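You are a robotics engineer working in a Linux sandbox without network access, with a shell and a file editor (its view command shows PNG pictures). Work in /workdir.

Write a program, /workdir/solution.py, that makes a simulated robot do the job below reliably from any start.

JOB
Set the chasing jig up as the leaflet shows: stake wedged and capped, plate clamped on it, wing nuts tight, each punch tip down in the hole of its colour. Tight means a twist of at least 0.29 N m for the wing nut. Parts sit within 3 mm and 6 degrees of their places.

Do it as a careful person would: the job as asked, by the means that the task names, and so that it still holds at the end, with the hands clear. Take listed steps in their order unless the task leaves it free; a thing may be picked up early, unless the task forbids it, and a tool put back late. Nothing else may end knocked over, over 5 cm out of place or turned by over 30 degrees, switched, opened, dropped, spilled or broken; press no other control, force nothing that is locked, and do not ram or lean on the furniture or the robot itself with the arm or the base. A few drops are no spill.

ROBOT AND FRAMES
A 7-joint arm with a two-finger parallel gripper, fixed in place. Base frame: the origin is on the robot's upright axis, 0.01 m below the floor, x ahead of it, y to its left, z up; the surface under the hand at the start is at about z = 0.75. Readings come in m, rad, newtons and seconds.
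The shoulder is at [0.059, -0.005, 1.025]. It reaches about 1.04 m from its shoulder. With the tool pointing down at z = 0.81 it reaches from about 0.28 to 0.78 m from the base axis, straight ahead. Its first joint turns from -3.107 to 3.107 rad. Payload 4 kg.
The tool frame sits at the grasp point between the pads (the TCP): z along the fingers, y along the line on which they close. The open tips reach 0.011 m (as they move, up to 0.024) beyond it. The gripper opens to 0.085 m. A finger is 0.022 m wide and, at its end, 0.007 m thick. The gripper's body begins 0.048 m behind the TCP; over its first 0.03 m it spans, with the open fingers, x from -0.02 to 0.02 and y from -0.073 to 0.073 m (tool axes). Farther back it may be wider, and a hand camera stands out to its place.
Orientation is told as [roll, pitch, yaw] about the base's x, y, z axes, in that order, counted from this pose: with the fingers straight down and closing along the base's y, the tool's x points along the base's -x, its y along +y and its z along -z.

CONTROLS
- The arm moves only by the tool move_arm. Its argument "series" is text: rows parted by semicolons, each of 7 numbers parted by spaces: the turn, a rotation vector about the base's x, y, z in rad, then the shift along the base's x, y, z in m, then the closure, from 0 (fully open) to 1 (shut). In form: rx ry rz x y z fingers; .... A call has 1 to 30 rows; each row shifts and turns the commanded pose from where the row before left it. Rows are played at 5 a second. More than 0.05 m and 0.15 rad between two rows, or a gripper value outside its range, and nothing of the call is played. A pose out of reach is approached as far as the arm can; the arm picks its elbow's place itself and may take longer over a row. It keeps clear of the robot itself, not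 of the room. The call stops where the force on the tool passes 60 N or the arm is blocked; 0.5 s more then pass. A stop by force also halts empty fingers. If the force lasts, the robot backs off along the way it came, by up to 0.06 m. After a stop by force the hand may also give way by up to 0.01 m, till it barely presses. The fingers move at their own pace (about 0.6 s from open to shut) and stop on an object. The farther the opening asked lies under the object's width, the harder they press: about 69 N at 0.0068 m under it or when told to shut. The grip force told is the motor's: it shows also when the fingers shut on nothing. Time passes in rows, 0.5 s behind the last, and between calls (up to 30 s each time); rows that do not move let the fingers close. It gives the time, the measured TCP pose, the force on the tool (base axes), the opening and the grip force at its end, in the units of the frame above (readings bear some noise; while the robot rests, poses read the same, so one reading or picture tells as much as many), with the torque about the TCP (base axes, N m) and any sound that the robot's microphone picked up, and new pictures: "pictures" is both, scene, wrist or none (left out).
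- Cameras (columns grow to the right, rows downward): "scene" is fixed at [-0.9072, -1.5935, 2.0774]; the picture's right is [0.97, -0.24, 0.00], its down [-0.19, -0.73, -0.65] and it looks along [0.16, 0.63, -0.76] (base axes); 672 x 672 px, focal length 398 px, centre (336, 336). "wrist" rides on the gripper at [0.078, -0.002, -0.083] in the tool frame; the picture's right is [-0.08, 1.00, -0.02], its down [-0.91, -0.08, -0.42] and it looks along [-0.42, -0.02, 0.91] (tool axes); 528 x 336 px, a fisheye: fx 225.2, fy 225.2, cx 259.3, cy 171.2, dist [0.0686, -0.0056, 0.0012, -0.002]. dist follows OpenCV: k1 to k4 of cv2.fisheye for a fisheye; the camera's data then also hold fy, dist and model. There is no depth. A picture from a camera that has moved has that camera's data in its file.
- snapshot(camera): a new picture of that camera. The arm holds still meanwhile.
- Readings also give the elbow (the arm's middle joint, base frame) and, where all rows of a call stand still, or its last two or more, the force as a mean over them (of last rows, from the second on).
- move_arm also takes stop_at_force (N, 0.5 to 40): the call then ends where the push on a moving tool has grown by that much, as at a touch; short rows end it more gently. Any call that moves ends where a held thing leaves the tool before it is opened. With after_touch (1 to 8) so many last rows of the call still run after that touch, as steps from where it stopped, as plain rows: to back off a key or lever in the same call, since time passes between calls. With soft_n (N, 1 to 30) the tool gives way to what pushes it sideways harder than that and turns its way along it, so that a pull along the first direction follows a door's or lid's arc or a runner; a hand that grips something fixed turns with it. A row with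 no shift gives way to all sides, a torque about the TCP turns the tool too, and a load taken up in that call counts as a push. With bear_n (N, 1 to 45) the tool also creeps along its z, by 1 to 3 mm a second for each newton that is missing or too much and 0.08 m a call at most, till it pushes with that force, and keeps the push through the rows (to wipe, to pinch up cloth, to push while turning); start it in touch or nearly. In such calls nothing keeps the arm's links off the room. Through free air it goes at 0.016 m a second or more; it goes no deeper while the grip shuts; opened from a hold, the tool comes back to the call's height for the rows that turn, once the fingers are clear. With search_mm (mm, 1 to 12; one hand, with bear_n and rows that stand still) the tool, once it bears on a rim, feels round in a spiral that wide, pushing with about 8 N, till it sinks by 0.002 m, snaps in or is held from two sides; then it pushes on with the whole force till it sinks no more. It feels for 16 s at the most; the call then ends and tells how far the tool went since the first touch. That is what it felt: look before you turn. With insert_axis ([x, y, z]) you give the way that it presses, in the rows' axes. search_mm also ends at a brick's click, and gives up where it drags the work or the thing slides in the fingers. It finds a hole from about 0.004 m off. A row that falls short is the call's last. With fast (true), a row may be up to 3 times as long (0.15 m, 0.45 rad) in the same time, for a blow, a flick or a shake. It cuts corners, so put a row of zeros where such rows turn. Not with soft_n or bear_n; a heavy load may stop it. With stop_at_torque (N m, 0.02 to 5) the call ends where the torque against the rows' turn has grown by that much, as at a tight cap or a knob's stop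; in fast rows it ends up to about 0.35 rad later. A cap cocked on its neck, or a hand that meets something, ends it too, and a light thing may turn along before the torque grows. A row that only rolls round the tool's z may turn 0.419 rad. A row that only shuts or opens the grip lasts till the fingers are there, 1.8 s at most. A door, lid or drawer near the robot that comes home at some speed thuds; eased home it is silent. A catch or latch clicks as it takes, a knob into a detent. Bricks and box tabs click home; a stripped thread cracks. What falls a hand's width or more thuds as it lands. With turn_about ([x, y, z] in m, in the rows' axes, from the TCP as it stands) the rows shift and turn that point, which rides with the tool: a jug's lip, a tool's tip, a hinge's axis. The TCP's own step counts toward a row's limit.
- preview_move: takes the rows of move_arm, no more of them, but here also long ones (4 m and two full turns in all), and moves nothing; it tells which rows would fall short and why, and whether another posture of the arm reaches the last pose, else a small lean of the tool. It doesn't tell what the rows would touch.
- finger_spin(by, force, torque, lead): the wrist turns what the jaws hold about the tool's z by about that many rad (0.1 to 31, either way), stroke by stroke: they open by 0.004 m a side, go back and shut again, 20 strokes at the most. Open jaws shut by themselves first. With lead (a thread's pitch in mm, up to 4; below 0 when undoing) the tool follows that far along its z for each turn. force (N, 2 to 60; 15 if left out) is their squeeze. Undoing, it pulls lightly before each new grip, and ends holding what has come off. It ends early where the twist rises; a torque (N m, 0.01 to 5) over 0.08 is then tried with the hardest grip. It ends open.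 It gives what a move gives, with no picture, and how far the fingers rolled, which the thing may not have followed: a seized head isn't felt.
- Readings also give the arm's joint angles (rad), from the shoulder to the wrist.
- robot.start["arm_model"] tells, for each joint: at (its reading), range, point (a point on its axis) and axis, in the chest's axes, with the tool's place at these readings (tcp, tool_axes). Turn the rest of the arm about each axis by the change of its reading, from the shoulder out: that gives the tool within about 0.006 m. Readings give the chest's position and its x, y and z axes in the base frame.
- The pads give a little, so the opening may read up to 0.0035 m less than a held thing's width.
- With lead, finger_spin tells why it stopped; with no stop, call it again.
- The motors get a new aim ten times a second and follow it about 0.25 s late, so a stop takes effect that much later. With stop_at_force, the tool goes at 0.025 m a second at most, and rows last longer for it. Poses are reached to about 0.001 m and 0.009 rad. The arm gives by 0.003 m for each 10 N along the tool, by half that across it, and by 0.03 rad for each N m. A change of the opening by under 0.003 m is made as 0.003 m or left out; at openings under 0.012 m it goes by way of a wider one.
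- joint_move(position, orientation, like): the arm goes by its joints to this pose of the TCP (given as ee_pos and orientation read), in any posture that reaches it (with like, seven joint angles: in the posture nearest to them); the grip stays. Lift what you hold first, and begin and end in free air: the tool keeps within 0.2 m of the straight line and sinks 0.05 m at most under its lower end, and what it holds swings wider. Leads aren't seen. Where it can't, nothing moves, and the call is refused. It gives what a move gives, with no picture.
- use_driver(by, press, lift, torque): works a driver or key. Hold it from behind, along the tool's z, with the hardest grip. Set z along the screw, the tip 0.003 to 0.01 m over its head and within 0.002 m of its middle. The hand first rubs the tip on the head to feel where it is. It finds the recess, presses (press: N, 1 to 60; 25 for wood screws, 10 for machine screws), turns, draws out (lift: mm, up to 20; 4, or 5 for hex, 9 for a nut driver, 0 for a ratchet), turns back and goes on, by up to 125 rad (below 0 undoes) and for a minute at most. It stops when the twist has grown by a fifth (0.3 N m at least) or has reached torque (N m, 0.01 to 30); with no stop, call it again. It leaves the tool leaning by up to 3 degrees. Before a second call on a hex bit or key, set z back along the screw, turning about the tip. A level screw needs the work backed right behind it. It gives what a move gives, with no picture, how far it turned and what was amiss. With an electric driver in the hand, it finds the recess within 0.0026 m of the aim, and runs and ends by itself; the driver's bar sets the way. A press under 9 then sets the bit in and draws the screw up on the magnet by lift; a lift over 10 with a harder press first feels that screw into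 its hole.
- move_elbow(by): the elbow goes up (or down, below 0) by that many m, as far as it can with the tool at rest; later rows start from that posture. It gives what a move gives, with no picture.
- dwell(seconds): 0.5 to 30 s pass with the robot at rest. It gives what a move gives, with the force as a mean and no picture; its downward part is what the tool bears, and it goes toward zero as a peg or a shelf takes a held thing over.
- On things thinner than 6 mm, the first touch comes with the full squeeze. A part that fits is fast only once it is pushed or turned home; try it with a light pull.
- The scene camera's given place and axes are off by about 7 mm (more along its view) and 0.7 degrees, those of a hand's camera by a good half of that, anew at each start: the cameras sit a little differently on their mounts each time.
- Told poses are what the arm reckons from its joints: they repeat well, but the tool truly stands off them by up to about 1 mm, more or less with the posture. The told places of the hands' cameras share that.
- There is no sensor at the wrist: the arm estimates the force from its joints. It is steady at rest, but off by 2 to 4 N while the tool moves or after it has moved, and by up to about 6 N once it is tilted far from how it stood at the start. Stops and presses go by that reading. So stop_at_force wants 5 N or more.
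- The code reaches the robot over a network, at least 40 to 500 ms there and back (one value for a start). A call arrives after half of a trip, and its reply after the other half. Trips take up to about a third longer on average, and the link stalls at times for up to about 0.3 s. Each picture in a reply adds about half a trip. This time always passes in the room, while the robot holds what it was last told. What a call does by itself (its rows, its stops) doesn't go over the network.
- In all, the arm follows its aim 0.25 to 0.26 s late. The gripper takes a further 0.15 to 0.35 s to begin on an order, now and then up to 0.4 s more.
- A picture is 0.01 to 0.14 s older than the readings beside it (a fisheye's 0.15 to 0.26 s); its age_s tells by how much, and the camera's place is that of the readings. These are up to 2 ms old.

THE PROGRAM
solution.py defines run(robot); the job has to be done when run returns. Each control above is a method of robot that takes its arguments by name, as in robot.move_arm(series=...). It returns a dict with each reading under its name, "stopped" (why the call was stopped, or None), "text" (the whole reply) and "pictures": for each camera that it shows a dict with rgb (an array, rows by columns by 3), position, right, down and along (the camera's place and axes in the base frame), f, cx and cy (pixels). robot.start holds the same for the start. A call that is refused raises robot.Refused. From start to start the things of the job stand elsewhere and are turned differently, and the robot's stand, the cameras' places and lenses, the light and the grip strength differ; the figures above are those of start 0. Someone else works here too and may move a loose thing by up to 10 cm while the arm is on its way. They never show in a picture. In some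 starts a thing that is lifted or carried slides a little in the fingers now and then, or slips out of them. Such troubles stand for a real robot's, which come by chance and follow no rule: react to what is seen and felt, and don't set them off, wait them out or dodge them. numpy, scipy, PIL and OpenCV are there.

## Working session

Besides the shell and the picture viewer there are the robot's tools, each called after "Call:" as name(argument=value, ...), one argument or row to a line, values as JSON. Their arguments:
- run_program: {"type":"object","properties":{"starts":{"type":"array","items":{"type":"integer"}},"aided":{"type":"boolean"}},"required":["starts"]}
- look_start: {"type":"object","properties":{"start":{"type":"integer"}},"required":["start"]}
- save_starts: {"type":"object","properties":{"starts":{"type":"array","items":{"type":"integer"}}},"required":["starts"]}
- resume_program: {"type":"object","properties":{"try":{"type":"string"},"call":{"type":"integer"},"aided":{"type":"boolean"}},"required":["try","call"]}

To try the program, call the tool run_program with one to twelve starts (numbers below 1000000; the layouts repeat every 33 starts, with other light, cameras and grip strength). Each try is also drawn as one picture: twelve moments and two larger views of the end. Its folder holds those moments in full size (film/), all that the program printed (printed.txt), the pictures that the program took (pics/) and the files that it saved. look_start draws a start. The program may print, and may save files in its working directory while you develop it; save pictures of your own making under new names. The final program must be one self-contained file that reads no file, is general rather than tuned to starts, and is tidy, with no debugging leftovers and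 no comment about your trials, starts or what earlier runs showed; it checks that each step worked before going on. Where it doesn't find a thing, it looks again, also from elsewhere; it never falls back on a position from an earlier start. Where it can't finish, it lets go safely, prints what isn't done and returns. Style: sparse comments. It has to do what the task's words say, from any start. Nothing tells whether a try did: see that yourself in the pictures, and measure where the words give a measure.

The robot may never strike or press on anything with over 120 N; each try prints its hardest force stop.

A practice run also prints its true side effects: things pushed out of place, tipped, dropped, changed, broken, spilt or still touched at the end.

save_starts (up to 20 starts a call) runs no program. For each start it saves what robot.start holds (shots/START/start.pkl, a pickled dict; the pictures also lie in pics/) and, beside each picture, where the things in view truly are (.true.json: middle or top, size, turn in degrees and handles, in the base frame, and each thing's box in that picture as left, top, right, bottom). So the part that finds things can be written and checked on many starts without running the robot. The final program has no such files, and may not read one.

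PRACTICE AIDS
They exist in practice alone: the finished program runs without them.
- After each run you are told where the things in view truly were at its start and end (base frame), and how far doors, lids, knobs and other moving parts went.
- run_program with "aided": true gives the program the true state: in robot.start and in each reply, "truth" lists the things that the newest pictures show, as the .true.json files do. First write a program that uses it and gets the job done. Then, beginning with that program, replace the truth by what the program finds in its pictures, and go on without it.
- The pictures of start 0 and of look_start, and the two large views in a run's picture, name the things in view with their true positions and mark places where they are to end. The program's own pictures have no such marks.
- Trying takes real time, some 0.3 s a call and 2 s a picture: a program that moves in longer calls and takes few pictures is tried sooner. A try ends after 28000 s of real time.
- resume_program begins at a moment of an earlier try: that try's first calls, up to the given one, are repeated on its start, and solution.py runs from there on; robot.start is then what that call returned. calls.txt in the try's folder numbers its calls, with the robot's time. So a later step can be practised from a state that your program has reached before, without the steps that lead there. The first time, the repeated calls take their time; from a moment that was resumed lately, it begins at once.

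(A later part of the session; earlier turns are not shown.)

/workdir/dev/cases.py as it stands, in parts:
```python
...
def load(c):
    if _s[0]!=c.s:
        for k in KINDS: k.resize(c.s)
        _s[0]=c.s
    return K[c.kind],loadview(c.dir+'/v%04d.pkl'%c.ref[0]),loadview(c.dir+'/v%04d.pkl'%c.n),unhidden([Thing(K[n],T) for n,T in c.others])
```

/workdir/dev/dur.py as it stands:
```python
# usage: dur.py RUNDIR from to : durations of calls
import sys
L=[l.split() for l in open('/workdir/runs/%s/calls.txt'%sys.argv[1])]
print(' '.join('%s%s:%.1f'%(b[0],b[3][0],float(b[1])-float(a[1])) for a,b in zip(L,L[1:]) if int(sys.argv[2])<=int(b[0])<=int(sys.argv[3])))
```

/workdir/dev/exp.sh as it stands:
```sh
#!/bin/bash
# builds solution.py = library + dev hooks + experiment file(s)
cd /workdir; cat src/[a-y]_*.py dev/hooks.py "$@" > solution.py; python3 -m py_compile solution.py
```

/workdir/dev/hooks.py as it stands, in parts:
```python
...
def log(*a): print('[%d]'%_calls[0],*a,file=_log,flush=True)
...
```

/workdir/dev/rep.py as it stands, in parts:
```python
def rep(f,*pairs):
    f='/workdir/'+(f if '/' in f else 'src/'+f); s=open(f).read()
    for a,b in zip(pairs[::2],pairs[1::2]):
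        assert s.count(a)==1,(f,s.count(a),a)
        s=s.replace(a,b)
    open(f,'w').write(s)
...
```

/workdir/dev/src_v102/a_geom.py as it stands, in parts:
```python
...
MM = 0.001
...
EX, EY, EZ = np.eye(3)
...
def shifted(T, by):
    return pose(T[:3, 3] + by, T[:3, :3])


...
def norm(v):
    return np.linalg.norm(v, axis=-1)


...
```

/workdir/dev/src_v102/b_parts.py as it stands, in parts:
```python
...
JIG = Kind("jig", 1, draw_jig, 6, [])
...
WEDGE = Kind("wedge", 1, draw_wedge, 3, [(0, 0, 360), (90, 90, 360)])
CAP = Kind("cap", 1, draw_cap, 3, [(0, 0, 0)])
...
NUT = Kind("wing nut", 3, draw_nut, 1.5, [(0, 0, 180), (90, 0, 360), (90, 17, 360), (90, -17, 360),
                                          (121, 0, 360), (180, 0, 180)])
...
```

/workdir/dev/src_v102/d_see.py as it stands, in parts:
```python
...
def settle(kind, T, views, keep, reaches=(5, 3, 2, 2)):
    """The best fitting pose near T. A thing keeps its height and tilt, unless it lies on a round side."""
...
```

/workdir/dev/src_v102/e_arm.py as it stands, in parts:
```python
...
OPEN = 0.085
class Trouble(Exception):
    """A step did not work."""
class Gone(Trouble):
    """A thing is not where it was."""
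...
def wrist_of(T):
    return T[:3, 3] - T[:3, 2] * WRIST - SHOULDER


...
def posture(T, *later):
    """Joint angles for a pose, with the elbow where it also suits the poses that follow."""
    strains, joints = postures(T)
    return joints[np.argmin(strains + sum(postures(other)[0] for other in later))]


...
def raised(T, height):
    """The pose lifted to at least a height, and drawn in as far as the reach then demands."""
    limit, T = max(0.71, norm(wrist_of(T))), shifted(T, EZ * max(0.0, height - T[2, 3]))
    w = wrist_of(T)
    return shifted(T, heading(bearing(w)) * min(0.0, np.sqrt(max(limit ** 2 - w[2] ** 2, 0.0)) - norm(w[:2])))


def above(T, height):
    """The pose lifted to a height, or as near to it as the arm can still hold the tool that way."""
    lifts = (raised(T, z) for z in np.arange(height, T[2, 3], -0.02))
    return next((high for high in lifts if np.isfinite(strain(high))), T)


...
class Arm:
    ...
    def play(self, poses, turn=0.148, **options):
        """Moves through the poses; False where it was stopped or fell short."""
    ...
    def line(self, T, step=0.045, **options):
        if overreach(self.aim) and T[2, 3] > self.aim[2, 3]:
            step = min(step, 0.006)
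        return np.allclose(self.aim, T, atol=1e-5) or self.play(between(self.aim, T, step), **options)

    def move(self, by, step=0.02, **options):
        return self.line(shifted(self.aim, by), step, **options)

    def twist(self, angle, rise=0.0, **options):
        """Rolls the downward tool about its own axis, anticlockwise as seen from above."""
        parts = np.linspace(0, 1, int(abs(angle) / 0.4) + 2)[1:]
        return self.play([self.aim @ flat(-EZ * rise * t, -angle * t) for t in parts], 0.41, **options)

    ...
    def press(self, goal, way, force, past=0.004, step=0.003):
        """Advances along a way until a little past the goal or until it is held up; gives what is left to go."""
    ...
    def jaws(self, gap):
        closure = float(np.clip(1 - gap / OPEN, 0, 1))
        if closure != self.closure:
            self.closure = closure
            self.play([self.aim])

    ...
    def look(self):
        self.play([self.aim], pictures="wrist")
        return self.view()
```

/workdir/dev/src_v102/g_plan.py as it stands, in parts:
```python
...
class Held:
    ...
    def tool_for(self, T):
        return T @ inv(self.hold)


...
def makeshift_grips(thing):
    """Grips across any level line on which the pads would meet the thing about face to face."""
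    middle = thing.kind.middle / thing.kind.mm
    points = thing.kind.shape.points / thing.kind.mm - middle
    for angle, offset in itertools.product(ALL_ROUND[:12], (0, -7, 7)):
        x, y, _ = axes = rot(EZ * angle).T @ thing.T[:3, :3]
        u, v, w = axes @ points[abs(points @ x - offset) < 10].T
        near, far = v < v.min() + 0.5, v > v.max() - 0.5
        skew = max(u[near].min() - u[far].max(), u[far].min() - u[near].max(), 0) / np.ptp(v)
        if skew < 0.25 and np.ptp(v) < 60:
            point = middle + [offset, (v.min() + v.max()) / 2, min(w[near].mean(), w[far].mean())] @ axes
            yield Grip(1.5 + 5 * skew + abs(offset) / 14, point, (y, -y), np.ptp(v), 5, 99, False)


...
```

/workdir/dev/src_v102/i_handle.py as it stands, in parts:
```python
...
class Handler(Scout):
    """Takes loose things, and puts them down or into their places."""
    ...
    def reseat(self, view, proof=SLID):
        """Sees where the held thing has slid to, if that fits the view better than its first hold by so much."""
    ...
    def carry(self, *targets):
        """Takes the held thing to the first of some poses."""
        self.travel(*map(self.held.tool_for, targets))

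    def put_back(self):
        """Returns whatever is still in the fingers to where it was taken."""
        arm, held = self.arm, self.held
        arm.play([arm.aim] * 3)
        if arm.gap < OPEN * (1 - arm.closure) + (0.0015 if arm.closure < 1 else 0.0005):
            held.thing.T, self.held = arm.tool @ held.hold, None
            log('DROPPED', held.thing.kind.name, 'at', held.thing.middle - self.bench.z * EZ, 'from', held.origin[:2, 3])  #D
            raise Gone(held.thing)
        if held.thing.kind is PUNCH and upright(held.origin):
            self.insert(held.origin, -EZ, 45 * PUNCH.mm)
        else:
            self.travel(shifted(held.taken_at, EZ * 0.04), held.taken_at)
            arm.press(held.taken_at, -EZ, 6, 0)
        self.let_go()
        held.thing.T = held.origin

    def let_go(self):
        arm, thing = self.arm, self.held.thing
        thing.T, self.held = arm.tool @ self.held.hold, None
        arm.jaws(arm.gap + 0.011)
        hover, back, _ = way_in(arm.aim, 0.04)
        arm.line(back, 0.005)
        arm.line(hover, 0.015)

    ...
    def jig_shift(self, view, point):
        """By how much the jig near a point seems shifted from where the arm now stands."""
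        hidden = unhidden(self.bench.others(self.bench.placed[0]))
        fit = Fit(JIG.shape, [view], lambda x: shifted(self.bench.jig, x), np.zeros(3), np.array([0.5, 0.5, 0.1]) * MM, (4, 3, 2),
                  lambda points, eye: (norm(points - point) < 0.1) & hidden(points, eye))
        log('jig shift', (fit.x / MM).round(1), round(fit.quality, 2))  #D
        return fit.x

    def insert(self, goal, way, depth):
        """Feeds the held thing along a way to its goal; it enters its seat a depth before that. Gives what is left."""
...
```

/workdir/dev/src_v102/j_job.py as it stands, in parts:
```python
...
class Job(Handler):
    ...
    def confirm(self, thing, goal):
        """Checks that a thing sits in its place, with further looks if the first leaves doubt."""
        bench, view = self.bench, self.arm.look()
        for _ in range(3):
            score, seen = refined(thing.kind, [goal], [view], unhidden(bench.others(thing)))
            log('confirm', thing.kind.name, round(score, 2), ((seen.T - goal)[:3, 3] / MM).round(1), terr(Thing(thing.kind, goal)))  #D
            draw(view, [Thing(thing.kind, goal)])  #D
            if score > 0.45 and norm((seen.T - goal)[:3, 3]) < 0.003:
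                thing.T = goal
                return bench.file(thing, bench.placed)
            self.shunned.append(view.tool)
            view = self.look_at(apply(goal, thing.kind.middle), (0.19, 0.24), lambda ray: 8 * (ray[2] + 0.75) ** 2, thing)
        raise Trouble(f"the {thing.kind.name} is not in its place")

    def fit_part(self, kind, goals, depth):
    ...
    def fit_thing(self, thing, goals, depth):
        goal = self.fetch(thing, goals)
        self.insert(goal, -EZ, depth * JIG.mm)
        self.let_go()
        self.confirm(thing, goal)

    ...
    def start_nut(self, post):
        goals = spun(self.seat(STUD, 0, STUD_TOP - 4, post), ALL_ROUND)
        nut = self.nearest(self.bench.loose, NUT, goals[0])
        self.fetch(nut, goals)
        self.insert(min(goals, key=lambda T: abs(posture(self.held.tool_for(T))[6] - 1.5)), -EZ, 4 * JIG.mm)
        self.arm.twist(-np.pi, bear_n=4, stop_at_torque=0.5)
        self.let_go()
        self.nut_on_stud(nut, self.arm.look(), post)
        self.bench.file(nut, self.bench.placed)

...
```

```bash
cd /workdir && python3 dev/dur.py 102_start3128 1 216; echo; python3 dev/dur.py 108_start3128 1 220; grep -E "=====|TROUBLE" runs/108_start3128/log.txt; for r in 103 104 105 106; do cat runs/${r}_start3128/printed.txt | cut -c1-250; tail -1 runs/${r}_start3128/calls.txt; done
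```

```text
2m:0.9 3j:7.9 4m:0.9 5j:4.7 6m:0.9 7j:2.1 8m:0.9 9j:3.6 10m:0.9 11j:3.4 12m:0.9 13j:2.1 14m:1.0 15j:4.5 16m:0.9 17j:5.3 18m:0.9 19j:4.9 20m:0.9 21j:3.1 22m:0.8 23j:2.5 24m:0.8 25j:2.9 26m:0.9 27j:2.7 28m:0.9 29j:3.7 30m:0.9 31j:3.2 32m:0.9 33j:32.7 34j:2.7 35m:1.1 36m:0.8 37m:4.0 38j:3.9 39m:1.0 40m:0.9 41j:4.0 42m:0.8 43m:3.1 44m:0.9 45j:15.7 46m:1.1 47m:0.8 48m:2.7 49m:1.4 50m:0.9 51m:2.0 52m:1.3 53j:2.5 54j:1.6 55j:1.6 56j:1.8 57m:0.8 58m:1.6 59m:0.9 60m:4.5 61m:2.5 62m:1.4 63m:0.9 64m:1.2 65j:3.0 66j:2.8 67m:1.7 68m:0.9 69m:2.4 70j:4.1 71m:1.1 72m:0.8 73m:1.9 74j:3.3 75m:1.0 76m:0.9 77m:2.6 78m:1.3 79m:0.9 80m:1.6 81m:7.1 82j:2.4 83j:1.9 84j:1.6 85j:1.6 86m:2.6 87m:0.9 88m:1.3 89m:0.9 90m:6.2 91m:1.1 92m:1.4 93m:1.4 94m:1.0 95j:7.7 96m:1.3 97m:0.9 98m:3.6 99m:0.9 100m:1.3 101m:1.5 102m:0.9 103m:2.3 104j:2.5 105j:2.5 106m:1.9 107m:0.8 108j:7.3 109m:1.3 110m:0.9 111m:2.6 112m:1.9 113m:0.9 114m:1.4 115m:4.9 116j:2.6 117j:1.6 118j:1.5 119j:1.4 120m:1.7 121m:0.8 122m:1.3 123m:0.9 124m:1.7 125m:1.1 126m:1.5 127m:0.9 128m:1.3 129j:2.5 130m:1.3 131m:0.9 132m:2.0 133j:11.1 134m:0.9 135m:3.5 136m:0.9 137m:1.2 138m:1.1 139m:2.5 140j:1.3 141j:1.3 142j:1.5 143j:1.4 144m:1.8 145m:4.1 146m:1.3 147m:1.7 148m:1.3 149m:1.8 150m:1.3 151j:3.0 152j:3.0 153m:1.1 154m:0.9 155m:1.9 156j:10.4 157m:0.9 158m:0.8 159m:3.3 160m:0.9 161m:1.3 162m:1.5 163m:1.5 164j:2.4 165m:0.9 166j:3.3 167m:0.9 168m:2.0 169j:2.9 170m:0.9 171m:2.7 172m:0.9 173m:1.2 174m:0.9 175m:1.4 176m:6.3 177j:2.5 178j:2.4 179j:2.4 180j:2.4 181m:0.8 182m:0.9 183m:1.3 184m:0.9 185m:2.7 186m:1.3 187m:1.4 188m:0.9 189m:1.2 190j:6.2 191m:1.9 192m:0.9 193m:1.5 194j:4.3 195m:1.3 196m:0.8 197m:2.7 198m:1.3 199m:0.8 200m:1.2 201m:1.6 202j:2.4 203j:1.8 204j:2.0 205j:1.7 206m:0.9 207m:0.9 208m:1.3 209m:0.9 210m:1.4 211m:1.3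 212m:6.6 213m:1.4 214m:1.3 215m:1.8 216j:2.6

2m:0.8 3j:8.0 4m:0.9 5j:4.7 6m:0.9 7j:2.1 8m:0.9 9j:3.7 10m:0.8 11j:3.4 12m:0.9 13j:2.2 14m:0.9 15j:4.5 16m:0.9 17j:5.1 18m:0.9 19j:4.9 20m:0.9 21j:3.0 22m:0.9 23j:3.2 24m:1.6 25j:2.8 26m:0.9 27j:2.7 28m:0.9 29j:3.5 30m:0.9 31j:3.2 32m:0.9 33j:32.8 34j:2.5 35m:1.1 36m:0.9 37m:4.1 38j:3.9 39m:1.1 40m:0.9 41j:4.0 42m:0.8 43m:3.3 44m:1.7 45j:16.4 46m:1.1 47m:0.9 48m:2.7 49m:0.9 50m:1.5 51m:0.8 52m:1.4 53m:1.2 54j:1.8 55j:1.6 56j:1.6 57j:1.8 58m:0.9 59m:1.6 60m:0.9 61m:4.4 62m:2.2 63m:1.2 64m:0.9 65m:1.4 66j:3.0 67j:2.9 68m:1.8 69m:0.9 70m:2.5 71j:4.1 72m:1.0 73m:0.9 74m:2.0 75j:3.2 76m:1.1 77m:0.9 78m:2.6 79m:0.9 80m:1.3 81m:0.9 82m:1.4 83m:6.4 84j:2.4 85j:1.9 86j:1.6 87j:1.5 88m:2.1 89m:0.9 90m:1.3 91m:5.5 92m:1.2 93m:1.4 94m:1.4 95m:0.9 96j:7.7 97m:1.3 98m:0.8 99m:3.7 100m:0.9 101m:1.3 102m:1.5 103m:0.9 104m:1.6 105j:2.6 106j:2.6 107m:1.9 108m:0.9 109j:7.3 110m:1.3 111m:0.9 112m:2.6 113m:0.9 114m:1.9 115m:0.9 116m:1.5 117m:4.9 118j:1.9 119j:1.6 120j:1.4 121j:1.6 122m:0.9 123m:0.8 124m:1.4 125m:0.8 126m:1.7 127m:1.3 128m:1.3 129m:0.9 130m:1.5 131j:2.4 132m:1.3 133m:0.9 134m:2.1 135j:11.1 136m:0.9 137m:3.5 138m:1.2 139m:1.1 140m:1.8 141j:1.1 142j:1.3 143j:1.4 144j:1.3 145m:1.1 146m:0.9 147m:4.2 148m:1.3 149m:1.8 150m:1.3 151m:1.8 152m:1.2 153j:3.0 154j:3.0 155m:1.1 156m:0.9 157m:2.0 158j:9.0 159m:0.9 160m:0.9 161m:3.3 162m:1.0 163m:1.3 164m:1.4 165m:1.5 166j:2.6 167m:0.9 168j:3.4 169m:0.9 170m:2.3 171j:3.5 172m:0.8 173m:2.7 174m:1.2 175m:0.9 176m:1.5 177m:6.1 178j:2.4 179j:2.4 180j:2.5 181j:2.3 182m:0.9 183m:0.9 184m:1.3 185m:0.9 186m:2.7 187m:1.3 188m:1.3 189m:0.9 190m:1.3 191j:6.2 192m:1.9 193m:0.9 194m:1.5 195j:4.4 196m:1.2 197m:0.9 198m:2.7 199m:1.2 200m:0.9 201m:1.3 202m:1.7 203j:2.3 204j:1.9 205j:2.0 206j:1.7 207m:0.9 208m:0.9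 209m:1.4 210m:0.9 211m:2.6 212m:1.7 213m:1.3 214m:0.9 215m:1.3 216j:2.2 217m:1.9 218m:0.9 219m:1.6 220j:2.6
[0] ===== 0 find the jig t 0.0 cpu 0
[16] ===== 1 find the parts t 44.0 cpu 4
[32] ===== 2 set the stake t 80.3 cpu 80
[64] ===== 3 feed the wedge t 183.2 cpu 85
[93] ===== 4 drive the wedge t 242.2 cpu 87
[103] ===== 5 cap the stake t 262.6 cpu 87
[129] ===== 6 lay the plate t 310.0 cpu 89
[150] ===== 7 centre the plate t 353.5 cpu 90
[167] ===== 8 set dog 1 t 389.3 cpu 90
[189] ===== 9 set dog 2 t 432.4 cpu 92
[214] ===== 10 set dog 3 t 477.0 cpu 93
[229] TROUBLE the way was not free
[230] TROUBLE the dog is not where it was
[276] ===== end t 594.3
None [0.6182, 0.0137, 0.8976] 0.0208 [0.3, 1.0, 3.1] time: 431.9
ee_pos: [0.6182, 0.0137, 0.8976]
orientation: [- llow a turn about the tool's z of: [3.491, -4.014]
chest position: [0.0, -0.0001, 1.0247]
chest axes: [[1.0, 0.0, 0.0001], [0.0, 1.0, 0.0], [-0.0001, 0.0, 1.0]]
185 431.9 s move_arm
stopped in row 3: the force on the tool changed by as much as was asked; the commanded pose now lies on the row's line, as far along as the tool got [0.4997, 0.1268, 0.9022] 0.0208 [0.9, 0.2, 0.0] time: 484.9
ee_pos: [0.4997, 0.1268, 0.9022]
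orientation: [-  0.0, 1.0]]
stopped in row 3: the force on the tool changed by as much as was asked; the commanded pose now lies on the row's line, as far along as the tool got
213 484.9 s move_arm
None [0.695, 0.3612, 0.7668] 0.0 [2.9, -7.3, 8.9] time: 3219.2
ee_pos: [0.695, 0.3612, 0.7668]
orientation: [0  about the tool's z of: [3.316, -2.967]
chest position: [-0.0002, -0.0003, 1.0247]
chest axes: [[1.0, 0.0, 0.0002], [0.0, 1.0, 0.0002], [-0.0002, -0.0002, 1.0]]
1024 3219.2 s move_arm
None [0.7597, 0.1227, 1.0242] 0.0852 [-0.5, 0.5, -3.8] time: 3550.6
ee_pos: [0.7597, 0.1227, 1.0242]
orientation: [ oints allow a turn about the tool's z of: [4.712, -1.571]
chest position: [0.0, -0.0001, 1.0247]
chest axes: [[1.0, 0.0, 0.0], [0.0, 1.0, 0.0], [0.0, 0.0, 1.0]]
1131 3550.6 s move_arm
```

```bash
cd /workdir && sed -n 205,218p runs/102_start3128/calls.txt; for f in runs/102_start3128/pics/2[0-5]?_wrist.json; do echo -n "$f "; python3 -c "import json;d=json.load(open('$f'));print(d['position'])"; done; sed -n '/set dog 2/,/set dog 3/p' runs/108_start3128/log.txt; grep -n -B3 -A3 "TROUBLE" runs/108_start3128/log.txt | cut -c1-250
```

```text
205 469.1 s joint_move
206 470.0 s move_arm
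207 470.9 s move_arm
208 472.2 s move_arm
209 473.1 s move_arm
210 474.5 s move_arm
211 475.8 s move_arm
212 482.4 s move_arm
213 483.8 s move_arm
214 485.1 s move_arm
215 486.9 s move_arm
216 489.5 s joint_move
217 490.4 s move_arm
218 495.2 s joint_move
runs/102_start3128/pics/202_wrist.json [0.6432, -0.2066, 0.8905]
runs/102_start3128/pics/206_wrist.json [0.6433, -0.2079, 0.8486]
runs/102_start3128/pics/215_wrist.json [0.6977, -0.0107, 1.016]
runs/102_start3128/pics/221_wrist.json [0.6968, -0.0108, 1.017]
runs/102_start3128/pics/225_wrist.json [0.3542, 0.0179, 0.93]
runs/102_start3128/pics/230_wrist.json [0.2846, 0.0081, 0.8901]
runs/102_start3128/pics/233_wrist.json [0.2841, 0.0086, 0.8502]
runs/102_start3128/pics/242_wrist.json [0.5182, 0.0471, 1.0183]
runs/102_start3128/pics/252_wrist.json [0.4851, 0.1285, 1.0147]
runs/102_start3128/pics/255_wrist.json [0.5312, 0.2105, 1.0147]
runs/102_start3128/pics/257_wrist.json [0.399, 0.1357, 1.0144]
[189] ===== 9 set dog 2 t 432.4 cpu 92
[193] sighted dog 0.04 1.23 rest 0/0 0 
[193] plan dog 1.15
[197] hover dog 1.2 [-0.7  0.4  0. ] 
[199] gripped dog 0.3 51.4 lean 0
[200] ref [ 0.3  0.2 -0. ] 
[208] reseat dog 1.58 1.59 [ 0.3 -0.   0.2] [ 0.  -0.1 -0. ]  gap 0.3
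[208] jig shift [-0.1 -0.2 -0. ] 0.89
[211] pressed 0.2 [ 0.2 -0.1  0.2] [0.2 0.7 4. ]
[214] confirm dog 0.94 [0.4 0.5 0. ] 
[214] ===== 10 set dog 3 t 477.0 cpu 93
77-[226] gripped dog 0.3 50.8 lean 0
78-[227] ref [ 0.1 -0.5 -0. ] 
79-[229] no way True stopped in row 4: the held thing left the tool; the commanded pose is now the measured one
80:[229] TROUBLE the way was not free
81-[230] DROPPED dog at [ 0.3329 -0.1824  0.18  ] from [ 0.3322 -0.1811]
82:[230] TROUBLE the dog is not where it was
83-[234] sighted dog 0.16 1.1 rest 0/0 0 
84-[236] sighted dog 0.04 1.12 rest 0/0 0 
85-[243] sighted dog 0.04 1.24 rest 0/0 0 
```

```bash
cd /workdir && cat dev/rep.py && python3 - <<'E'
import sys; sys.path.insert(0,'dev')
from rep import rep
rep('e_arm.py','limit, T = max(0.71, norm(wrist_of(T))), shifted','limit, T = np.clip(norm(wrist_of(T)), 0.71, 0.725), shifted')
rep('g_plan.py','''        if skew < 0.25 and np.ptp(v) < 60:
''','''        # A finger would jam between a nut's wings.
        if skew < 0.25 and np.ptp(v) < 60 and not (thing.kind is NUT and abs(y[2]) > 0.75):
''')
rep('i_handle.py','''    def put_back(self):
        """Returns whatever is still in the fingers to where it was taken."""
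        arm, held = self.arm, self.held
        arm.play([arm.aim] * 3)
        if arm.gap < OPEN * (1 - arm.closure) + (0.0015 if arm.closure < 1 else 0.0005):
''','''    def emptied(self):
        """Whether the fingers, given time, have shut on nothing."""
        arm = self.arm
        arm.play([arm.aim] * 3)
        return arm.gap < OPEN * (1 - arm.closure) + (0.0015 if arm.closure < 1 else 0.0005)

    def put_back(self):
        """Returns whatever is still in the fingers to where it was taken."""
        arm, held = self.arm, self.held
        if self.emptied():
''')
rep('j_job.py','''        raise Trouble(f"the {thing.kind.name} is not in its place")
''','''        raise Gone(thing) if thing in bench.loose else Trouble(f"the {thing.kind.name} is not in its place")

    def lower(self, goal, depth):
        """Inserts the held thing from above. False where it slipped out right over its place, and so may sit there."""
        try:
            self.insert(goal, -EZ, depth * JIG.mm)
            return True
        except Trouble:
            off = (self.arm.tool @ self.held.hold - goal)[:3, 3]
            if norm(off[:2]) > 0.006 or off[2] > 3 * depth * JIG.mm or not self.emptied():
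                raise
            log('SLIPPED over its place', (off / MM).round(1))  #D
            return False
''','''        self.insert(goal, -EZ, depth * JIG.mm)
        self.let_go()
        self.confirm''','''        self.lower(goal, depth)
        self.let_go()
        self.confirm''','''        self.insert(min(goals, key=lambda T: abs(posture(self.held.tool_for(T))[6] - 1.5)), -EZ, 4 * JIG.mm)
        self.arm.twist(-np.pi, bear_n=4, stop_at_torque=0.5)
''','''        if self.lower(min(goals, key=lambda T: abs(posture(self.held.tool_for(T))[6] - 1.5)), 4):
            self.arm.twist(-np.pi, bear_n=4, stop_at_torque=0.5)
''')
E
diff -r dev/src_v102 src | grep -c '^[<>]'; grep -n "class Thing" -A22 src/*.py | cut -d- -f3- | head -30; grep -n "^BOARD_TOP\|^BLOCK_TOP\|STUD_TOP *=\|, STUD_TOP\|RACK_TOP =" src/b_parts.py
```

```text
def rep(f,*pairs):
    f='/workdir/'+(f if '/' in f else 'src/'+f); s=open(f).read()
    for a,b in zip(pairs[::2],pairs[1::2]):
        assert s.count(a)==1,(f,s.count(a),a)
        s=s.replace(a,b)
    open(f,'w').write(s)
def cut(f,a,b,new):
    """replace from the start of a up to the start of b (None: the end)"""
    f='/workdir/'+(f if '/' in f else 'src/'+f); s=open(f).read()
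    assert s.count(a)==1,(f,s.count(a),a)
    i=s.index(a); j=s.index(b,i+1) if b else len(s)
    open(f,'w').write(s[:i]+new+s[j:])
34
src/b_parts.py:123:class Thing:
    def __init__(self, kind, T):
        self.kind, self.T, self.moves, self.hole = kind, T, 0, None

    @property
    def middle(self):
        return apply(self.T, self.kind.middle)

    @property
    def floor(self):
        return apply(self.T, self.kind.corners)[:, 2].min()

    @property
    def spot(self):
        return np.r_[self.middle[:2], self.floor]


def solids_of(things, level=0.0):
    """The corners of those solids of some things that reach above a level."""
    solids = [apply(thing.T, corners) for thing in things for corners in thing.kind.shape.corners]
    return [solid for solid in solids if solid[:, 2].max() > level]


10:BOARD_TOP, BLOCK_TOP, RACK_TOP, POST_TOP, STUD_TOP = 23.1, 82.4, 71.9, 131.1, 154.5
22:        shape.prism(circle(3.1, STUD, n=12), POST_TOP, STUD_TOP, T, smooth=True, foot=False)
```

```bash
cd /workdir && cat > dev/inject2.py <<'E'

# practice only: lets go of parts over or in their seats
_ins=Handler.insert; _att=Job.attempt; _i2=dict(todo=False,n=0)
def _drop_insert(self,goal,way,depth):
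    arm,held=self.arm,self.held
    if not _i2['todo'] or held.thing.kind is WEDGE: return _ins(self,goal,way,depth)
    _i2['todo']=False; _i2['n']+=1
    hover=(_i2['n']+int(JIG.mm*1e9))%2 and held.thing.kind not in (NUT,)
    self.carry(shifted(goal,-way*(depth+max(.45*depth,0.015))),goal)
    view=arm.look(); self.reseat(view)
    home=held.tool_for(shifted(goal,self.jig_shift(view,goal[:3,3]-way*depth)))
    if not hover:
        arm.line(shifted(home,-way*(depth+0.004)),0.01); arm.settle(shifted(home,-way*(depth+0.003)))
        arm.press(shifted(home,-way*depth*.6),way,8,0)
    c=arm.closure; arm.jaws(arm.gap+.008); arm.play([arm.aim]*3)
    if not hover and held.thing.kind in (NUT,CAP): arm.move(EZ*0.008)
    arm.closure=c; arm.play([arm.aim])
    log('INJECT',held.thing.kind.name,'hover' if hover else 'in',round(arm.gap/MM,1)); raise Trouble('injected')
def _go_on(self,step):
    _i2['todo']=True; _att(self,step)
Handler.insert=_drop_insert; Job.attempt=_go_on
E
dev/exp.sh dev/inject2.py
```

```text
(no output)
```

Call:
run_program(
  starts=[3119,3128,3121,3124],
  aided=true,
)

```text
start 3119: the program ran to its end; ended at 2722 s after 1099 calls; force stops 0; side effects: none; picture: runs/109_start3119/film.png
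truly, at the start (base frame, m): round steel stake middle [0.151, 0.777, 0.78], turned -31.0 degrees; pale wedge middle [-0.046, 0.715, 0.75], turned -95.0 degrees; leather cap middle [0.041, 0.798, 0.749], turned -140.0 degrees; fish scale plate middle [0.096, 0.569, 0.749], turned -16.0 degrees; clamp dog middle [0.739, 0.196, 0.745], turned 3.0 degrees; clamp dog middle [0.167, 0.396, 0.745], turned -21.0 degrees; clamp dog middle [0.429, 0.239, 0.745], turned -101.0 degrees; red banded punch middle [0.513, 0.332, 0.797], turned 168.0 degrees; yellow banded punch middle [0.638, 0.275, 0.797], turned 126.0 degrees; green banded punch middle [0.555, 0.313, 0.797], turned -59.0 degrees; blue banded punch middle [0.596, 0.294, 0.797], turned -61.0 degrees; wing nut middle [0.496, 0.212, 0.748], turned 143.0 degrees; wing nut middle [0.375, 0.253, 0.748], turned -151.0 degrees; stake keeper middle [0.212, 0.674, 0.76], turned -37.0 degrees
truly, at the end (base frame, m): pale wedge middle [0.3, 0.45, 0.797], turned -37.0 degrees; fish scale plate middle [0.311, 0.466, 0.87], turned -38.0 degrees; clamp dog middle [0.35, 0.373, 0.885], turned -68.0 degrees; clamp dog middle [0.372, 0.547, 0.885], turned 52.0 degrees; clamp dog middle [0.211, 0.479, 0.885], turned 170.0 degrees; red banded punch middle [0.414, 0.321, 0.815], turned 173.0 degrees; yellow banded punch middle [0.442, 0.359, 0.815], turned -173.0 degrees; green banded punch middle [0.555, 0.313, 0.797], turned -59.0 degrees; blue banded punch middle [0.596, 0.294, 0.797], turned -61.0 degrees; wing nut middle [0.373, 0.548, 0.902], turned -22.0 degrees; wing nut middle [0.351, 0.372, 0.902], turned -23.0 degrees; wing nut middle [0.21, 0.479, 0.902], turned -11.0 degrees; stake keeper middle [0.212, 0.674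, 0.76], turned -37.0 degrees; leaflet middle [0.535, 0.751, 0.876], turned -39.0 degrees; punch stand middle [0.576, 0.304, 0.766], turned -25.0 degrees
Wing nut tightened with 0.83 N m.
Wing nut tightened with 0.81 N m.
Wing nut tightened with 0.74 N m.
Stopped because no punch was found. Not done: rack punch 2, rack punch 3, rack punch 4, check the clamped plate.

start 3128: the program ran to its end; ended at 1614 s after 831 calls; force stops 0; side effects: none; picture: runs/109_start3128/film.png
truly, at the start (base frame, m): round steel stake middle [0.759, 0.313, 0.779], turned 81.0 degrees; pale wedge middle [0.688, 0.408, 0.752], turned -93.0 degrees; leather cap middle [0.576, 0.49, 0.751], turned 172.0 degrees; fish scale plate middle [0.528, 0.269, 0.751], turned 18.0 degrees; clamp dog middle [0.364, 0.017, 0.747], turned 10.0 degrees; clamp dog middle [0.721, -0.171, 0.747], turned -151.0 degrees; clamp dog middle [0.333, -0.182, 0.747], turned 115.0 degrees; red banded punch middle [0.514, -0.374, 0.795], turned 51.0 degrees; yellow banded punch middle [0.52, -0.333, 0.795], turned 8.0 degrees; green banded punch middle [0.527, -0.291, 0.795], turned 153.0 degrees; blue banded punch middle [0.534, -0.25, 0.795], turned -5.0 degrees; wing nut middle [0.3, -0.371, 0.75], turned -105.0 degrees; wing nut middle [0.517, -0.177, 0.75], turned -128.0 degrees; wing nut middle [0.643, -0.478, 0.75], turned 68.0 degrees; punch stand middle [0.524, -0.312, 0.767], turned -99.0 degrees; chasing beater middle [0.71, -0.418, 0.762], turned -43.0 degrees
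truly, at the end (base frame, m): fish scale plate middle [0.527, 0.035, 0.862], turned 3.0 degrees; clamp dog middle [0.502, 0.125, 0.876], turned 108.0 degrees; clamp dog middle [0.616, 0.013, 0.876], turned -13.0 degrees; clamp dog middle [0.462, -0.03, 0.876], turned -134.0 degrees; red banded punch middle [0.441, -0.105, 0.812], turned 76.0 degrees; yellow banded punch middle [0.485, -0.114, 0.812], turned 76.0 degrees; green banded punch middle [0.526, -0.124, 0.812], turned -149.0 degrees; blue banded punch middle [0.569, -0.136, 0.812], turned 31.0 degrees; wing nut middle [0.501, 0.126, 0.891], turned -175.0 degrees; wing nut middle [0.618, 0.013, 0.891], turned -11.0 degrees; wing nut middle [0.462, -0.032, 0.891], turned 147.0 degrees; punch stand middle [0.524, -0.312, 0.767], turned -99.0 degrees; leaflet middle [0.887, -0.107, 0.87], turned -103.0 degrees; stake keeper middle [0.736, 0.185, 0.761], turned -55.0 degrees
Wing nut tightened with 0.94 N m.
Wing nut tightened with 0.68 N m.
Wing nut tightened with 0.94 N m.
The chasing jig is set up.

start 3121: the program ran to its end; ended at 2367 s after 854 calls; force stops 0; side effects: none; picture: runs/109_start3121/film.png
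truly, at the start (base frame, m): round steel stake middle [0.674, 0.299, 0.789], turned 32.0 degrees; pale wedge middle [0.353, 0.658, 0.76], turned -40.0 degrees; leather cap middle [0.237, 0.702, 0.759], turned 24.0 degrees; fish scale plate middle [0.392, 0.469, 0.759], turned -36.0 degrees; clamp dog middle [0.724, -0.058, 0.755], turned -163.0 degrees; clamp dog middle [0.679, 0.033, 0.755], turned -71.0 degrees; clamp dog middle [0.469, -0.032, 0.755], turned -25.0 degrees; red banded punch middle [0.61, -0.162, 0.806], turned -128.0 degrees; yellow banded punch middle [0.587, -0.075, 0.806], turned 128.0 degrees; green banded punch middle [0.575, -0.031, 0.806], turned 41.0 degrees; blue banded punch middle [0.598, -0.118, 0.806], turned -157.0 degrees; wing nut middle [0.372, 0.064, 0.758], turned 100.0 degrees; wing nut middle [0.511, -0.232, 0.758], turned 12.0 degrees; wing nut middle [0.741, -0.209, 0.758], turned -146.0 degrees
truly, at the end (base frame, m): fish scale plate middle [0.48, 0.228, 0.878], turned -42.0 degrees; clamp dog middle [0.446, 0.136, 0.893], turned -108.0 degrees; clamp dog middle [0.576, 0.247, 0.893], turned 11.0 degrees; clamp dog middle [0.415, 0.305, 0.893], turned 131.0 degrees; red banded punch middle [0.61, -0.162, 0.806], turned -128.0 degrees; yellow banded punch middle [0.587, -0.075, 0.806], turned 128.0 degrees; green banded punch middle [0.575, -0.031, 0.806], turned 41.0 degrees; blue banded punch middle [0.598, -0.118, 0.806], turned -157.0 degrees; wing nut middle [0.578, 0.247, 0.918], turned 28.0 degrees; wing nut middle [0.511, -0.232, 0.758], turned 12.0 degrees; wing nut middle [0.741, -0.209, 0.758], turned -146.0 degrees; stake keeper middle [0.596, 0.484, 0.77], turned -31.0 degrees; punch stand middle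 [0.592, -0.096, 0.776], turned -75.0 degrees
Stopped because the wing nut is not where it was. Not done: start wing nut 1, tighten wing nut 1, start wing nut 2, tighten wing nut 2, start wing nut 3, tighten wing nut 3, rack punch 1, rack punch 2, rack punch 3, rack punch 4, check the clamped plate.

start 3124: the program ran to its end; ended at 1517 s after 818 calls; force stops 0; side effects: none; picture: runs/109_start3124/film.png
truly, at the start (base frame, m): round steel stake middle [0.358, 0.829, 0.766], turned -144.0 degrees; pale wedge middle [0.278, 0.737, 0.74], turned 102.0 degrees; leather cap middle [0.492, 0.593, 0.738], turned 95.0 degrees; fish scale plate middle [0.143, 0.596, 0.739], turned -19.0 degrees; clamp dog middle [0.303, 0.285, 0.735], turned 166.0 degrees; clamp dog middle [0.68, 0.358, 0.735], turned -31.0 degrees; clamp dog middle [0.46, 0.13, 0.735], turned -81.0 degrees; red banded punch middle [0.746, 0.199, 0.782], turned -72.0 degrees; yellow banded punch middle [0.68, 0.249, 0.782], turned 91.0 degrees; green banded punch middle [0.713, 0.224, 0.782], turned -1.0 degrees; blue banded punch middle [0.646, 0.273, 0.782], turned 45.0 degrees; wing nut middle [0.615, 0.461, 0.737], turned -87.0 degrees; stake keeper middle [0.337, 0.613, 0.749], turned -36.0 degrees
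truly, at the end (base frame, m): fish scale plate middle [0.409, 0.418, 0.847], turned -53.0 degrees; clamp dog middle [0.322, 0.446, 0.861], turned 162.0 degrees; clamp dog middle [0.475, 0.48, 0.861], turned 43.0 degrees; clamp dog middle [0.427, 0.33, 0.861], turned -77.0 degrees; red banded punch middle [0.476, 0.273, 0.798], turned -137.0 degrees; yellow banded punch middle [0.506, 0.302, 0.798], turned 162.0 degrees; green banded punch middle [0.539, 0.33, 0.798], turned -3.0 degrees; blue banded punch middle [0.571, 0.36, 0.798], turned 80.0 degrees; wing nut middle [0.321, 0.447, 0.876], turned -98.0 degrees; wing nut middle [0.428, 0.329, 0.876], turned -118.0 degrees; wing nut middle [0.476, 0.481, 0.876], turned -106.0 degrees; punch stand middle [0.696, 0.236, 0.754], turned -37.0 degrees; stake keeper middle [0.337, 0.613, 0.749], turned -36.0 degrees; leaflet middle [0.66, 0.675, 0.865], turned -57.0 degrees
Wing nut tightened with 0.69 N m.
Wing nut tightened with 0.85 N m.
Wing nut tightened with 0.84 N m.
The chasing jig is set up.
```

```bash
cd /workdir && for s in 3119 3121 3124 3128; do echo "## $s"; grep -E "INJECT|SLIPPED|TROUBLE|confirm|on stud|Error" runs/109_start$s/log.txt | cut -c1-120 | head -70; done
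```

```text
## 3119
[65] INJECT stake in 39.9
[66] SLIPPED over its place [-0.4  0.4 32.8]
[69] confirm stake 0.85 [-0.2 -1.1 -0. ] | err [ 0.1  0.2 -0.7] yaw -0.2 tilt 0 
[107] confirm wedge 0.84 [1.4 0.4 0. ] | err [-1.2 -0.1  0.2] yaw -0.2 tilt 1 
[131] INJECT cap hover 55.5
[132] SLIPPED over its place [-0.2  0.4 24.4]
[135] confirm cap 0.75 [-0.6 -0.7 -0. ] | err [0.1 0.2 0.5] yaw -41.2 tilt 0 
[200] INJECT dog in 10.8
[201] SLIPPED over its place [-0.3 -0.3 15.5]
[204] confirm dog 0.71 [-0.5 -0.1  0. ] | err [ 0.2 -0.4  0.8] yaw 0.8 tilt 0 
[217] TROUBLE the dog was not gripped
[219] TROUBLE the dog is not where it was
[256] INJECT dog hover 10.8
[257] SLIPPED over its place [-0.3 -0.1 40.3]
[260] confirm dog 0.6 [ 0.5 -0.2  0. ] | err [-0.1 -0.1  0.8] yaw 2.8 tilt 0 
[287] INJECT dog in 10.8
[288] SLIPPED over its place [-0.1 -0.  15.2]
[291] confirm dog 0.64 [-0.7 -0.3  0. ] | err [0.2 0.1 0.8] yaw 0.8 tilt 0 
[365] INJECT wing nut in 29.1
[366] SLIPPED over its place [-0.2 -0.2 12.4]
[369] on stud 0.77 [-0.  -0.1  9.8] | err [ 0.1 -0.2  0.5] yaw -0.1 tilt 0 
[372] on stud 0.83 [ 0.2 -0.2 10.7] | err [ 0.3 -0.3  1.4] yaw 0.3 tilt 0 
[460] on stud 0.84 [-0.1 -0.1  0.4] | err [-0.  -0.3  0.1] yaw 1.4 tilt 0 
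[537] INJECT wing nut in 29.1
[538] SLIPPED over its place [ 0.2  0.  12.8]
[541] on stud 0.78 [0.1 0.1 9.8] | err [-0.5  0.2  0.6] yaw -0.9 tilt 0 
[544] on stud 0.83 [ 0.4 -0.2  9.9] | err [-0.2 -0.1  0.6] yaw 0.2 tilt 0 
[633] on stud 0.81 [-0.  -0.1  0.1] | err [-0.6 -0.  -0.2] yaw 0.4 tilt 0 
[688] INJECT wing nut in 29.1
[689] SLIPPED over its place [ 0.1 -0.1 12.7]
[692] on stud 0.76 [-0.  -0.   9.2] | err [-0.2 -0.3 -0.1] yaw -1.2 tilt 0 
[695] on stud 0.86 [-0.1  0.1  9.7] | err [-0.3 -0.2  0.4] yaw 0.1 tilt 0 
[783] on stud 0.78 [-0.  -0.   1.4] | err [-0.2 -0.3  1.1] yaw -2.5 tilt 0 
[808] INJECT punch in 0.0
[809] SLIPPED over its place [-0.3  0.9 31.5]
[812] confirm punch 0.47 [0.2 1.  0. ] | err [-0.2 -1.1  0. ] yaw 14.8 tilt 0 red
[832] INJECT punch hover 0.0
[833] SLIPPED over its place [ 0.5 -0.  75.8]
[836] confirm punch 0.39 [-3.2  1.7  0. ] | err [ 0.9 -0.8  0. ] yaw 15.8 tilt 4 yel
[840] confirm punch 0.92 [-2.8  2.1  0. ] | err [ 0.9 -0.8  0. ] yaw 15.8 tilt 4 yel
[842] confirm punch 0.95 [-2.6  2.4  0. ] | err [ 0.9 -0.8  0. ] yaw 15.8 tilt 4 yel
[845] TROUBLE the punch is not where it was
[887] TROUBLE no punch was found
[910] TROUBLE the punch is not where it was
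[951] TROUBLE no punch was found
[975] TROUBLE no punch was found
[992] TROUBLE no punch was found
[1031] TROUBLE no punch was found
[1053] TROUBLE no punch was found
[1074] TROUBLE no punch was found
[1096] TROUBLE no punch was found
## 3121
[65] INJECT stake hover 38.8
[66] SLIPPED over its place [-0.2 -0.6 77.6]
[69] confirm stake 0.69 [-0.3  0.9 -0. ] | err [ 0.5  0.2 -0.9] yaw -0.6 tilt 0 
[103] confirm wedge 0.81 [1.5 0.2 0. ] | err [-0.3  0.6 -0.7] yaw -0.6 tilt 1 
[131] INJECT cap in 54.7
[132] SLIPPED over its place [-0.4 -0.4 14.2]
[135] confirm cap 0.81 [-0.1  0.2 -0. ] | err [0.5 0.2 0.8] yaw -24.6 tilt 0 
[206] INJECT dog hover 9.9
[207] SLIPPED over its place [-0.  -0.1 39.8]
[210] confirm dog 0.77 [-1.5 -0.6  0. ] | err [2.2 0.1 0.5] yaw -0.6 tilt 0 
[233] INJECT dog in 9.9
[234] SLIPPED over its place [-0.   0.2 15.4]
[237] confirm dog 0.73 [-0.   0.3  0. ] | err [ 1.1 -0.1  0.5] yaw -0.6 tilt 0 
[262] INJECT dog hover 9.9
[263] SLIPPED over its place [-0.   0.5 39.6]
[266] confirm dog 0.84 [-0.3  0.4  0. ] | err [ 1.2 -0.4  0.5] yaw -1.6 tilt 0 
[346] INJECT wing nut in 29.3
[346] TROUBLE injected
[347] TROUBLE the wing nut is not where it was
[423] TROUBLE the wing nut is not where it was
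[509] TROUBLE the wing nut is not where it was
[584] TROUBLE the wing nut is not where it was
[652] TROUBLE the wing nut is not where it was
[712] TROUBLE the wing nut is not where it was
[754] TROUBLE the wing nut is not where it was
[823] TROUBLE the wing nut is not where it was
[850] TROUBLE the wing nut is not where it was
## 3124
[61] INJECT stake hover 34.7
[62] SLIPPED over its place [ 0.2  0.2 70.7]
[65] confirm stake 0.84 [ 0.5  0.6 -0. ] | err [-1.1 -0.9 -0.2] yaw 0.2 tilt 0 
[124] confirm wedge 0.83 [ 1.  -0.1  0. ] | err [-1.6 -1.2  0.3] yaw 0.2 tilt 1 
[151] INJECT cap in 49.7
[152] SLIPPED over its place [-0.1  0.2 13.7]
[155] confirm cap 0.77 [ 0.3  0.5 -0. ] | err [-0.1  0.1  1.1] yaw -4.8 tilt 0 
[224] INJECT dog hover 8.7
[225] SLIPPED over its place [ 0.2 -0.2 37.5]
[228] confirm dog 0.68 [-1.   0.1 -0. ] | err [ 0.  -1.   0.8] yaw -0.8 tilt 0 
[254] INJECT dog in 8.7
[255] SLIPPED over its place [-0.3  0.4 14. ]
[258] confirm dog 0.86 [-0.3 -0.6  0. ] | err [-0.3 -0.2  0.8] yaw 0.2 tilt 0 
[279] INJECT dog hover 8.7
[280] SLIPPED over its place [-0.1 -0.4 37.8]
[283] confirm dog 0.66 [-0.9 -0.6  0. ] | err [ 0.1 -0.4  0.8] yaw -0.8 tilt 0 
[335] INJECT wing nut in 25.3
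[336] SLIPPED over its place [ 0.1 -0.1 10.9]
[339] on stud 0.82 [0.  0.  7.4] | err [ 0.1 -1.   0.6] yaw -0.5 tilt 0 
[342] on stud 0.73 [-0.   0.   7.9] | err [ 0. -1.  1.] yaw -0.4 tilt 0 
[416] on stud 0.75 [-0.   0.1  0.3] | err [ 0.  -1.   0.4] yaw -0.6 tilt 0 
[468] INJECT wing nut in 24.8
[469] SLIPPED over its place [ 0.1 -0.  11.1]
[472] on stud 0.77 [-0.   0.   7.2] | err [-0.6 -0.7  0.3] yaw 1.0 tilt 0 
[475] on stud 0.74 [ 0.2 -0.1  7.1] | err [-0.4 -0.9  0.2] yaw 0.4 tilt 0 
[552] on stud 0.69 [ 0.1 -0.  -0.1] | err [-0.5 -0.8  0. ] yaw 0.5 tilt 0 
[603] INJECT wing nut in 24.8
[604] SLIPPED over its place [-0.2 -0.1 11.2]
[607] on stud 0.79 [0.  0.  6.9] | err [-0.6 -0.7  0. ] yaw -0.1 tilt 0 
[610] on stud 0.72 [-0.1  0.1  7.3] | err [-0.6 -0.7  0.5] yaw -0.7 tilt 0 
[686] on stud 0.78 [-0.1  0.1 -0.1] | err [-0.7 -0.7  0.1] yaw -0.1 tilt 0 
[708] INJECT punch hover 0.0
[709] SLIPPED over its place [ 0.   0.4 68.4]
[712] confirm punch 0.28 [1.1 0.3 0. ] | err [-1.6 -0.8  0.3] yaw 29.2 tilt 0 red
[716] confirm punch 0.94 [0.6 1.4 0. ] | err [-1.6 -0.8  0.3] yaw 29.2 tilt 0 red
[739] INJECT punch in 0.0
[740] SLIPPED over its place [ 1.   0.8 28.3]
[743] confirm punch 0.44 [-2.5 -1.5  0. ] | err [ 0.4 -0.8  0.3] yaw -14.8 tilt 3 yel
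[747] confirm punch 0.89 [-1.4 -0.3 -0. ] | err [ 0.4 -0.8  0.3] yaw -14.8 tilt 3 yel
[769] INJECT punch hover 0.0
[770] SLIPPED over its place [ 0.3  0.  68. ]
[773] confirm punch 0.44 [ 1.6 -2.4 -0. ] | err [-0.7  0.2  0.3] yaw 15.2 tilt 5 gre
[777] confirm punch 0.74 [ 2.  -0.5 -0. ] | err [-0.7  0.2  0.3] yaw 15.2 tilt 5 gre
[802] INJECT punch in 0.0
[803] SLIPPED over its place [ 0.1  0.8 28. ]
[806] confirm punch 0.39 [0.  0.5 0. ] | err [-0.7 -0.8  0.3] yaw 22.2 tilt 0 blu
[810] confirm punch 1.05 [0.4 2.  0. ] | err [-0.7 -0.8  0.3] yaw 22.2 tilt 0 blu
[815] confirm plate 0.93 [ 0.5 -0.7 -0. ] | err [-1.1  0.1  1. ] yaw 5.2 tilt 0 
## 3128
[63] INJECT stake in 35.6
[64] SLIPPED over its place [ 1.7  0.4 30. ]
[67] confirm stake 0.75 [-0.   0.6 -0. ] | err [ 0.5  0.3 -1.2] yaw -0.0 tilt 0 
[105] confirm wedge 0.82 [ 0.6 -0.7  0. ] | err [-1.7 -0.2  0. ] yaw -0.0 tilt 1 
[127] INJECT cap hover 50.8
[128] SLIPPED over its place [ 0.5  0.2 24.1]
[131] confirm cap 0.83 [ 0.6  0.5 -0. ] | err [-0.5  0.3 -0.2] yaw 8.0 tilt 0 
[193] INJECT dog in 8.0
[194] SLIPPED over its place [-0.5 -0.1 14.3]
[197] confirm dog 0.75 [-0.8 -0.5  0. ] | err [0.2 0.9 0.2] yaw -1.0 tilt 0 
[220] INJECT dog hover 8.0
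[221] SLIPPED over its place [-0.   0.2 38. ]
[224] confirm dog 0.91 [0.1 0.1 0. ] | err [-1.   0.2  0.2] yaw -2.0 tilt 0 
[238] TROUBLE the way was not free
[239] TROUBLE the dog is not where it was
[287] confirm dog 0.66 [-0.5 -0.1  0. ] | err [ 0.2 -0.2  0.2] yaw -0.0 tilt 0 
[356] INJECT wing nut in 25.6
[357] SLIPPED over its place [-0.5  0.1 11.3]
[360] on stud 0.79 [-0.1  0.   6.4] | err [-0.5  0.6  0.2] yaw -0.9 tilt 0 
[363] on stud 0.75 [-0.  -0.   6.4] | err [-0.5  0.5  0.2] yaw -0.1 tilt 0 
[435] on stud 0.82 [ 0.  -0.   0.2] | err [-0.4  0.6 -0.1] yaw 0.1 tilt 0 
[485] INJECT wing nut in 25.6
[486] SLIPPED over its place [-0.1  0.  10.7]
[489] on stud 0.74 [-0.1  0.   6.4] | err [-0.5  0.5  0.1] yaw -0.2 tilt 0 
[492] on stud 0.73 [ 0.  -0.1  6.4] | err [-0.3  0.4  0.1] yaw 0.6 tilt 0 
[560] on stud 0.71 [-0.  -0.2 -0.3] | err [-0.4  0.4 -0.5] yaw -0.1 tilt 0 
[641] INJECT wing nut in 26.0
[642] SLIPPED over its place [ 0.1  0.1 10.4]
[645] on stud 0.8 [0.  0.  5.6] | err [-0.7  0.8 -0.7] yaw -1.5 tilt 0 
[648] on stud 0.77 [ 0.  -0.   5.6] | err [-0.7  0.8 -0.7] yaw 0.3 tilt 0 
[715] on stud 0.79 [ 0.  -0.  -0.6] | err [-0.7  0.8 -0.8] yaw 0.1 tilt 0 
[738] INJECT punch in 0.0
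[739] SLIPPED over its place [-0.4 -1.1 28.9]
[742] confirm punch 0.73 [-0.5 -2.4 -0. ] | err [-0.6  2.1 -0.6] yaw 30.0 tilt 4 red
[764] INJECT punch hover 0.0
[765] SLIPPED over its place [-0.5  0.1 69.5]
[768] confirm punch 0.46 [ 2.8  0.9 -0. ] | err [-1.9  0.5 -0.6] yaw -15.0 tilt 4 yel
[791] INJECT punch in 0.0
[792] SLIPPED over its place [ 0.4 -0.7 29.6]
[795] confirm punch 0.58 [-0.4  0.8  0. ] | err [-0.2 -0.2 -0.6] yaw 30.0 tilt 0 gre
[816] INJECT punch hover 0.0
[817] SLIPPED over its place [-0.5 -0.2 69.9]
[820] confirm punch 0.38 [ 0.5 -3.2 -0. ] | err [-0.5  1.1 -0.6] yaw -15.0 tilt 6 blu
[824] confirm punch 0.62 [ 0.9 -2.5 -0. ] | err [-0.5  1.1 -0.6] yaw -15.0 tilt 6 blu
[828] confirm plate 0.94 [ 0.1 -0.8  0. ] | err [-0.5  1.3  0. ] yaw -17.0 tilt 0 
```

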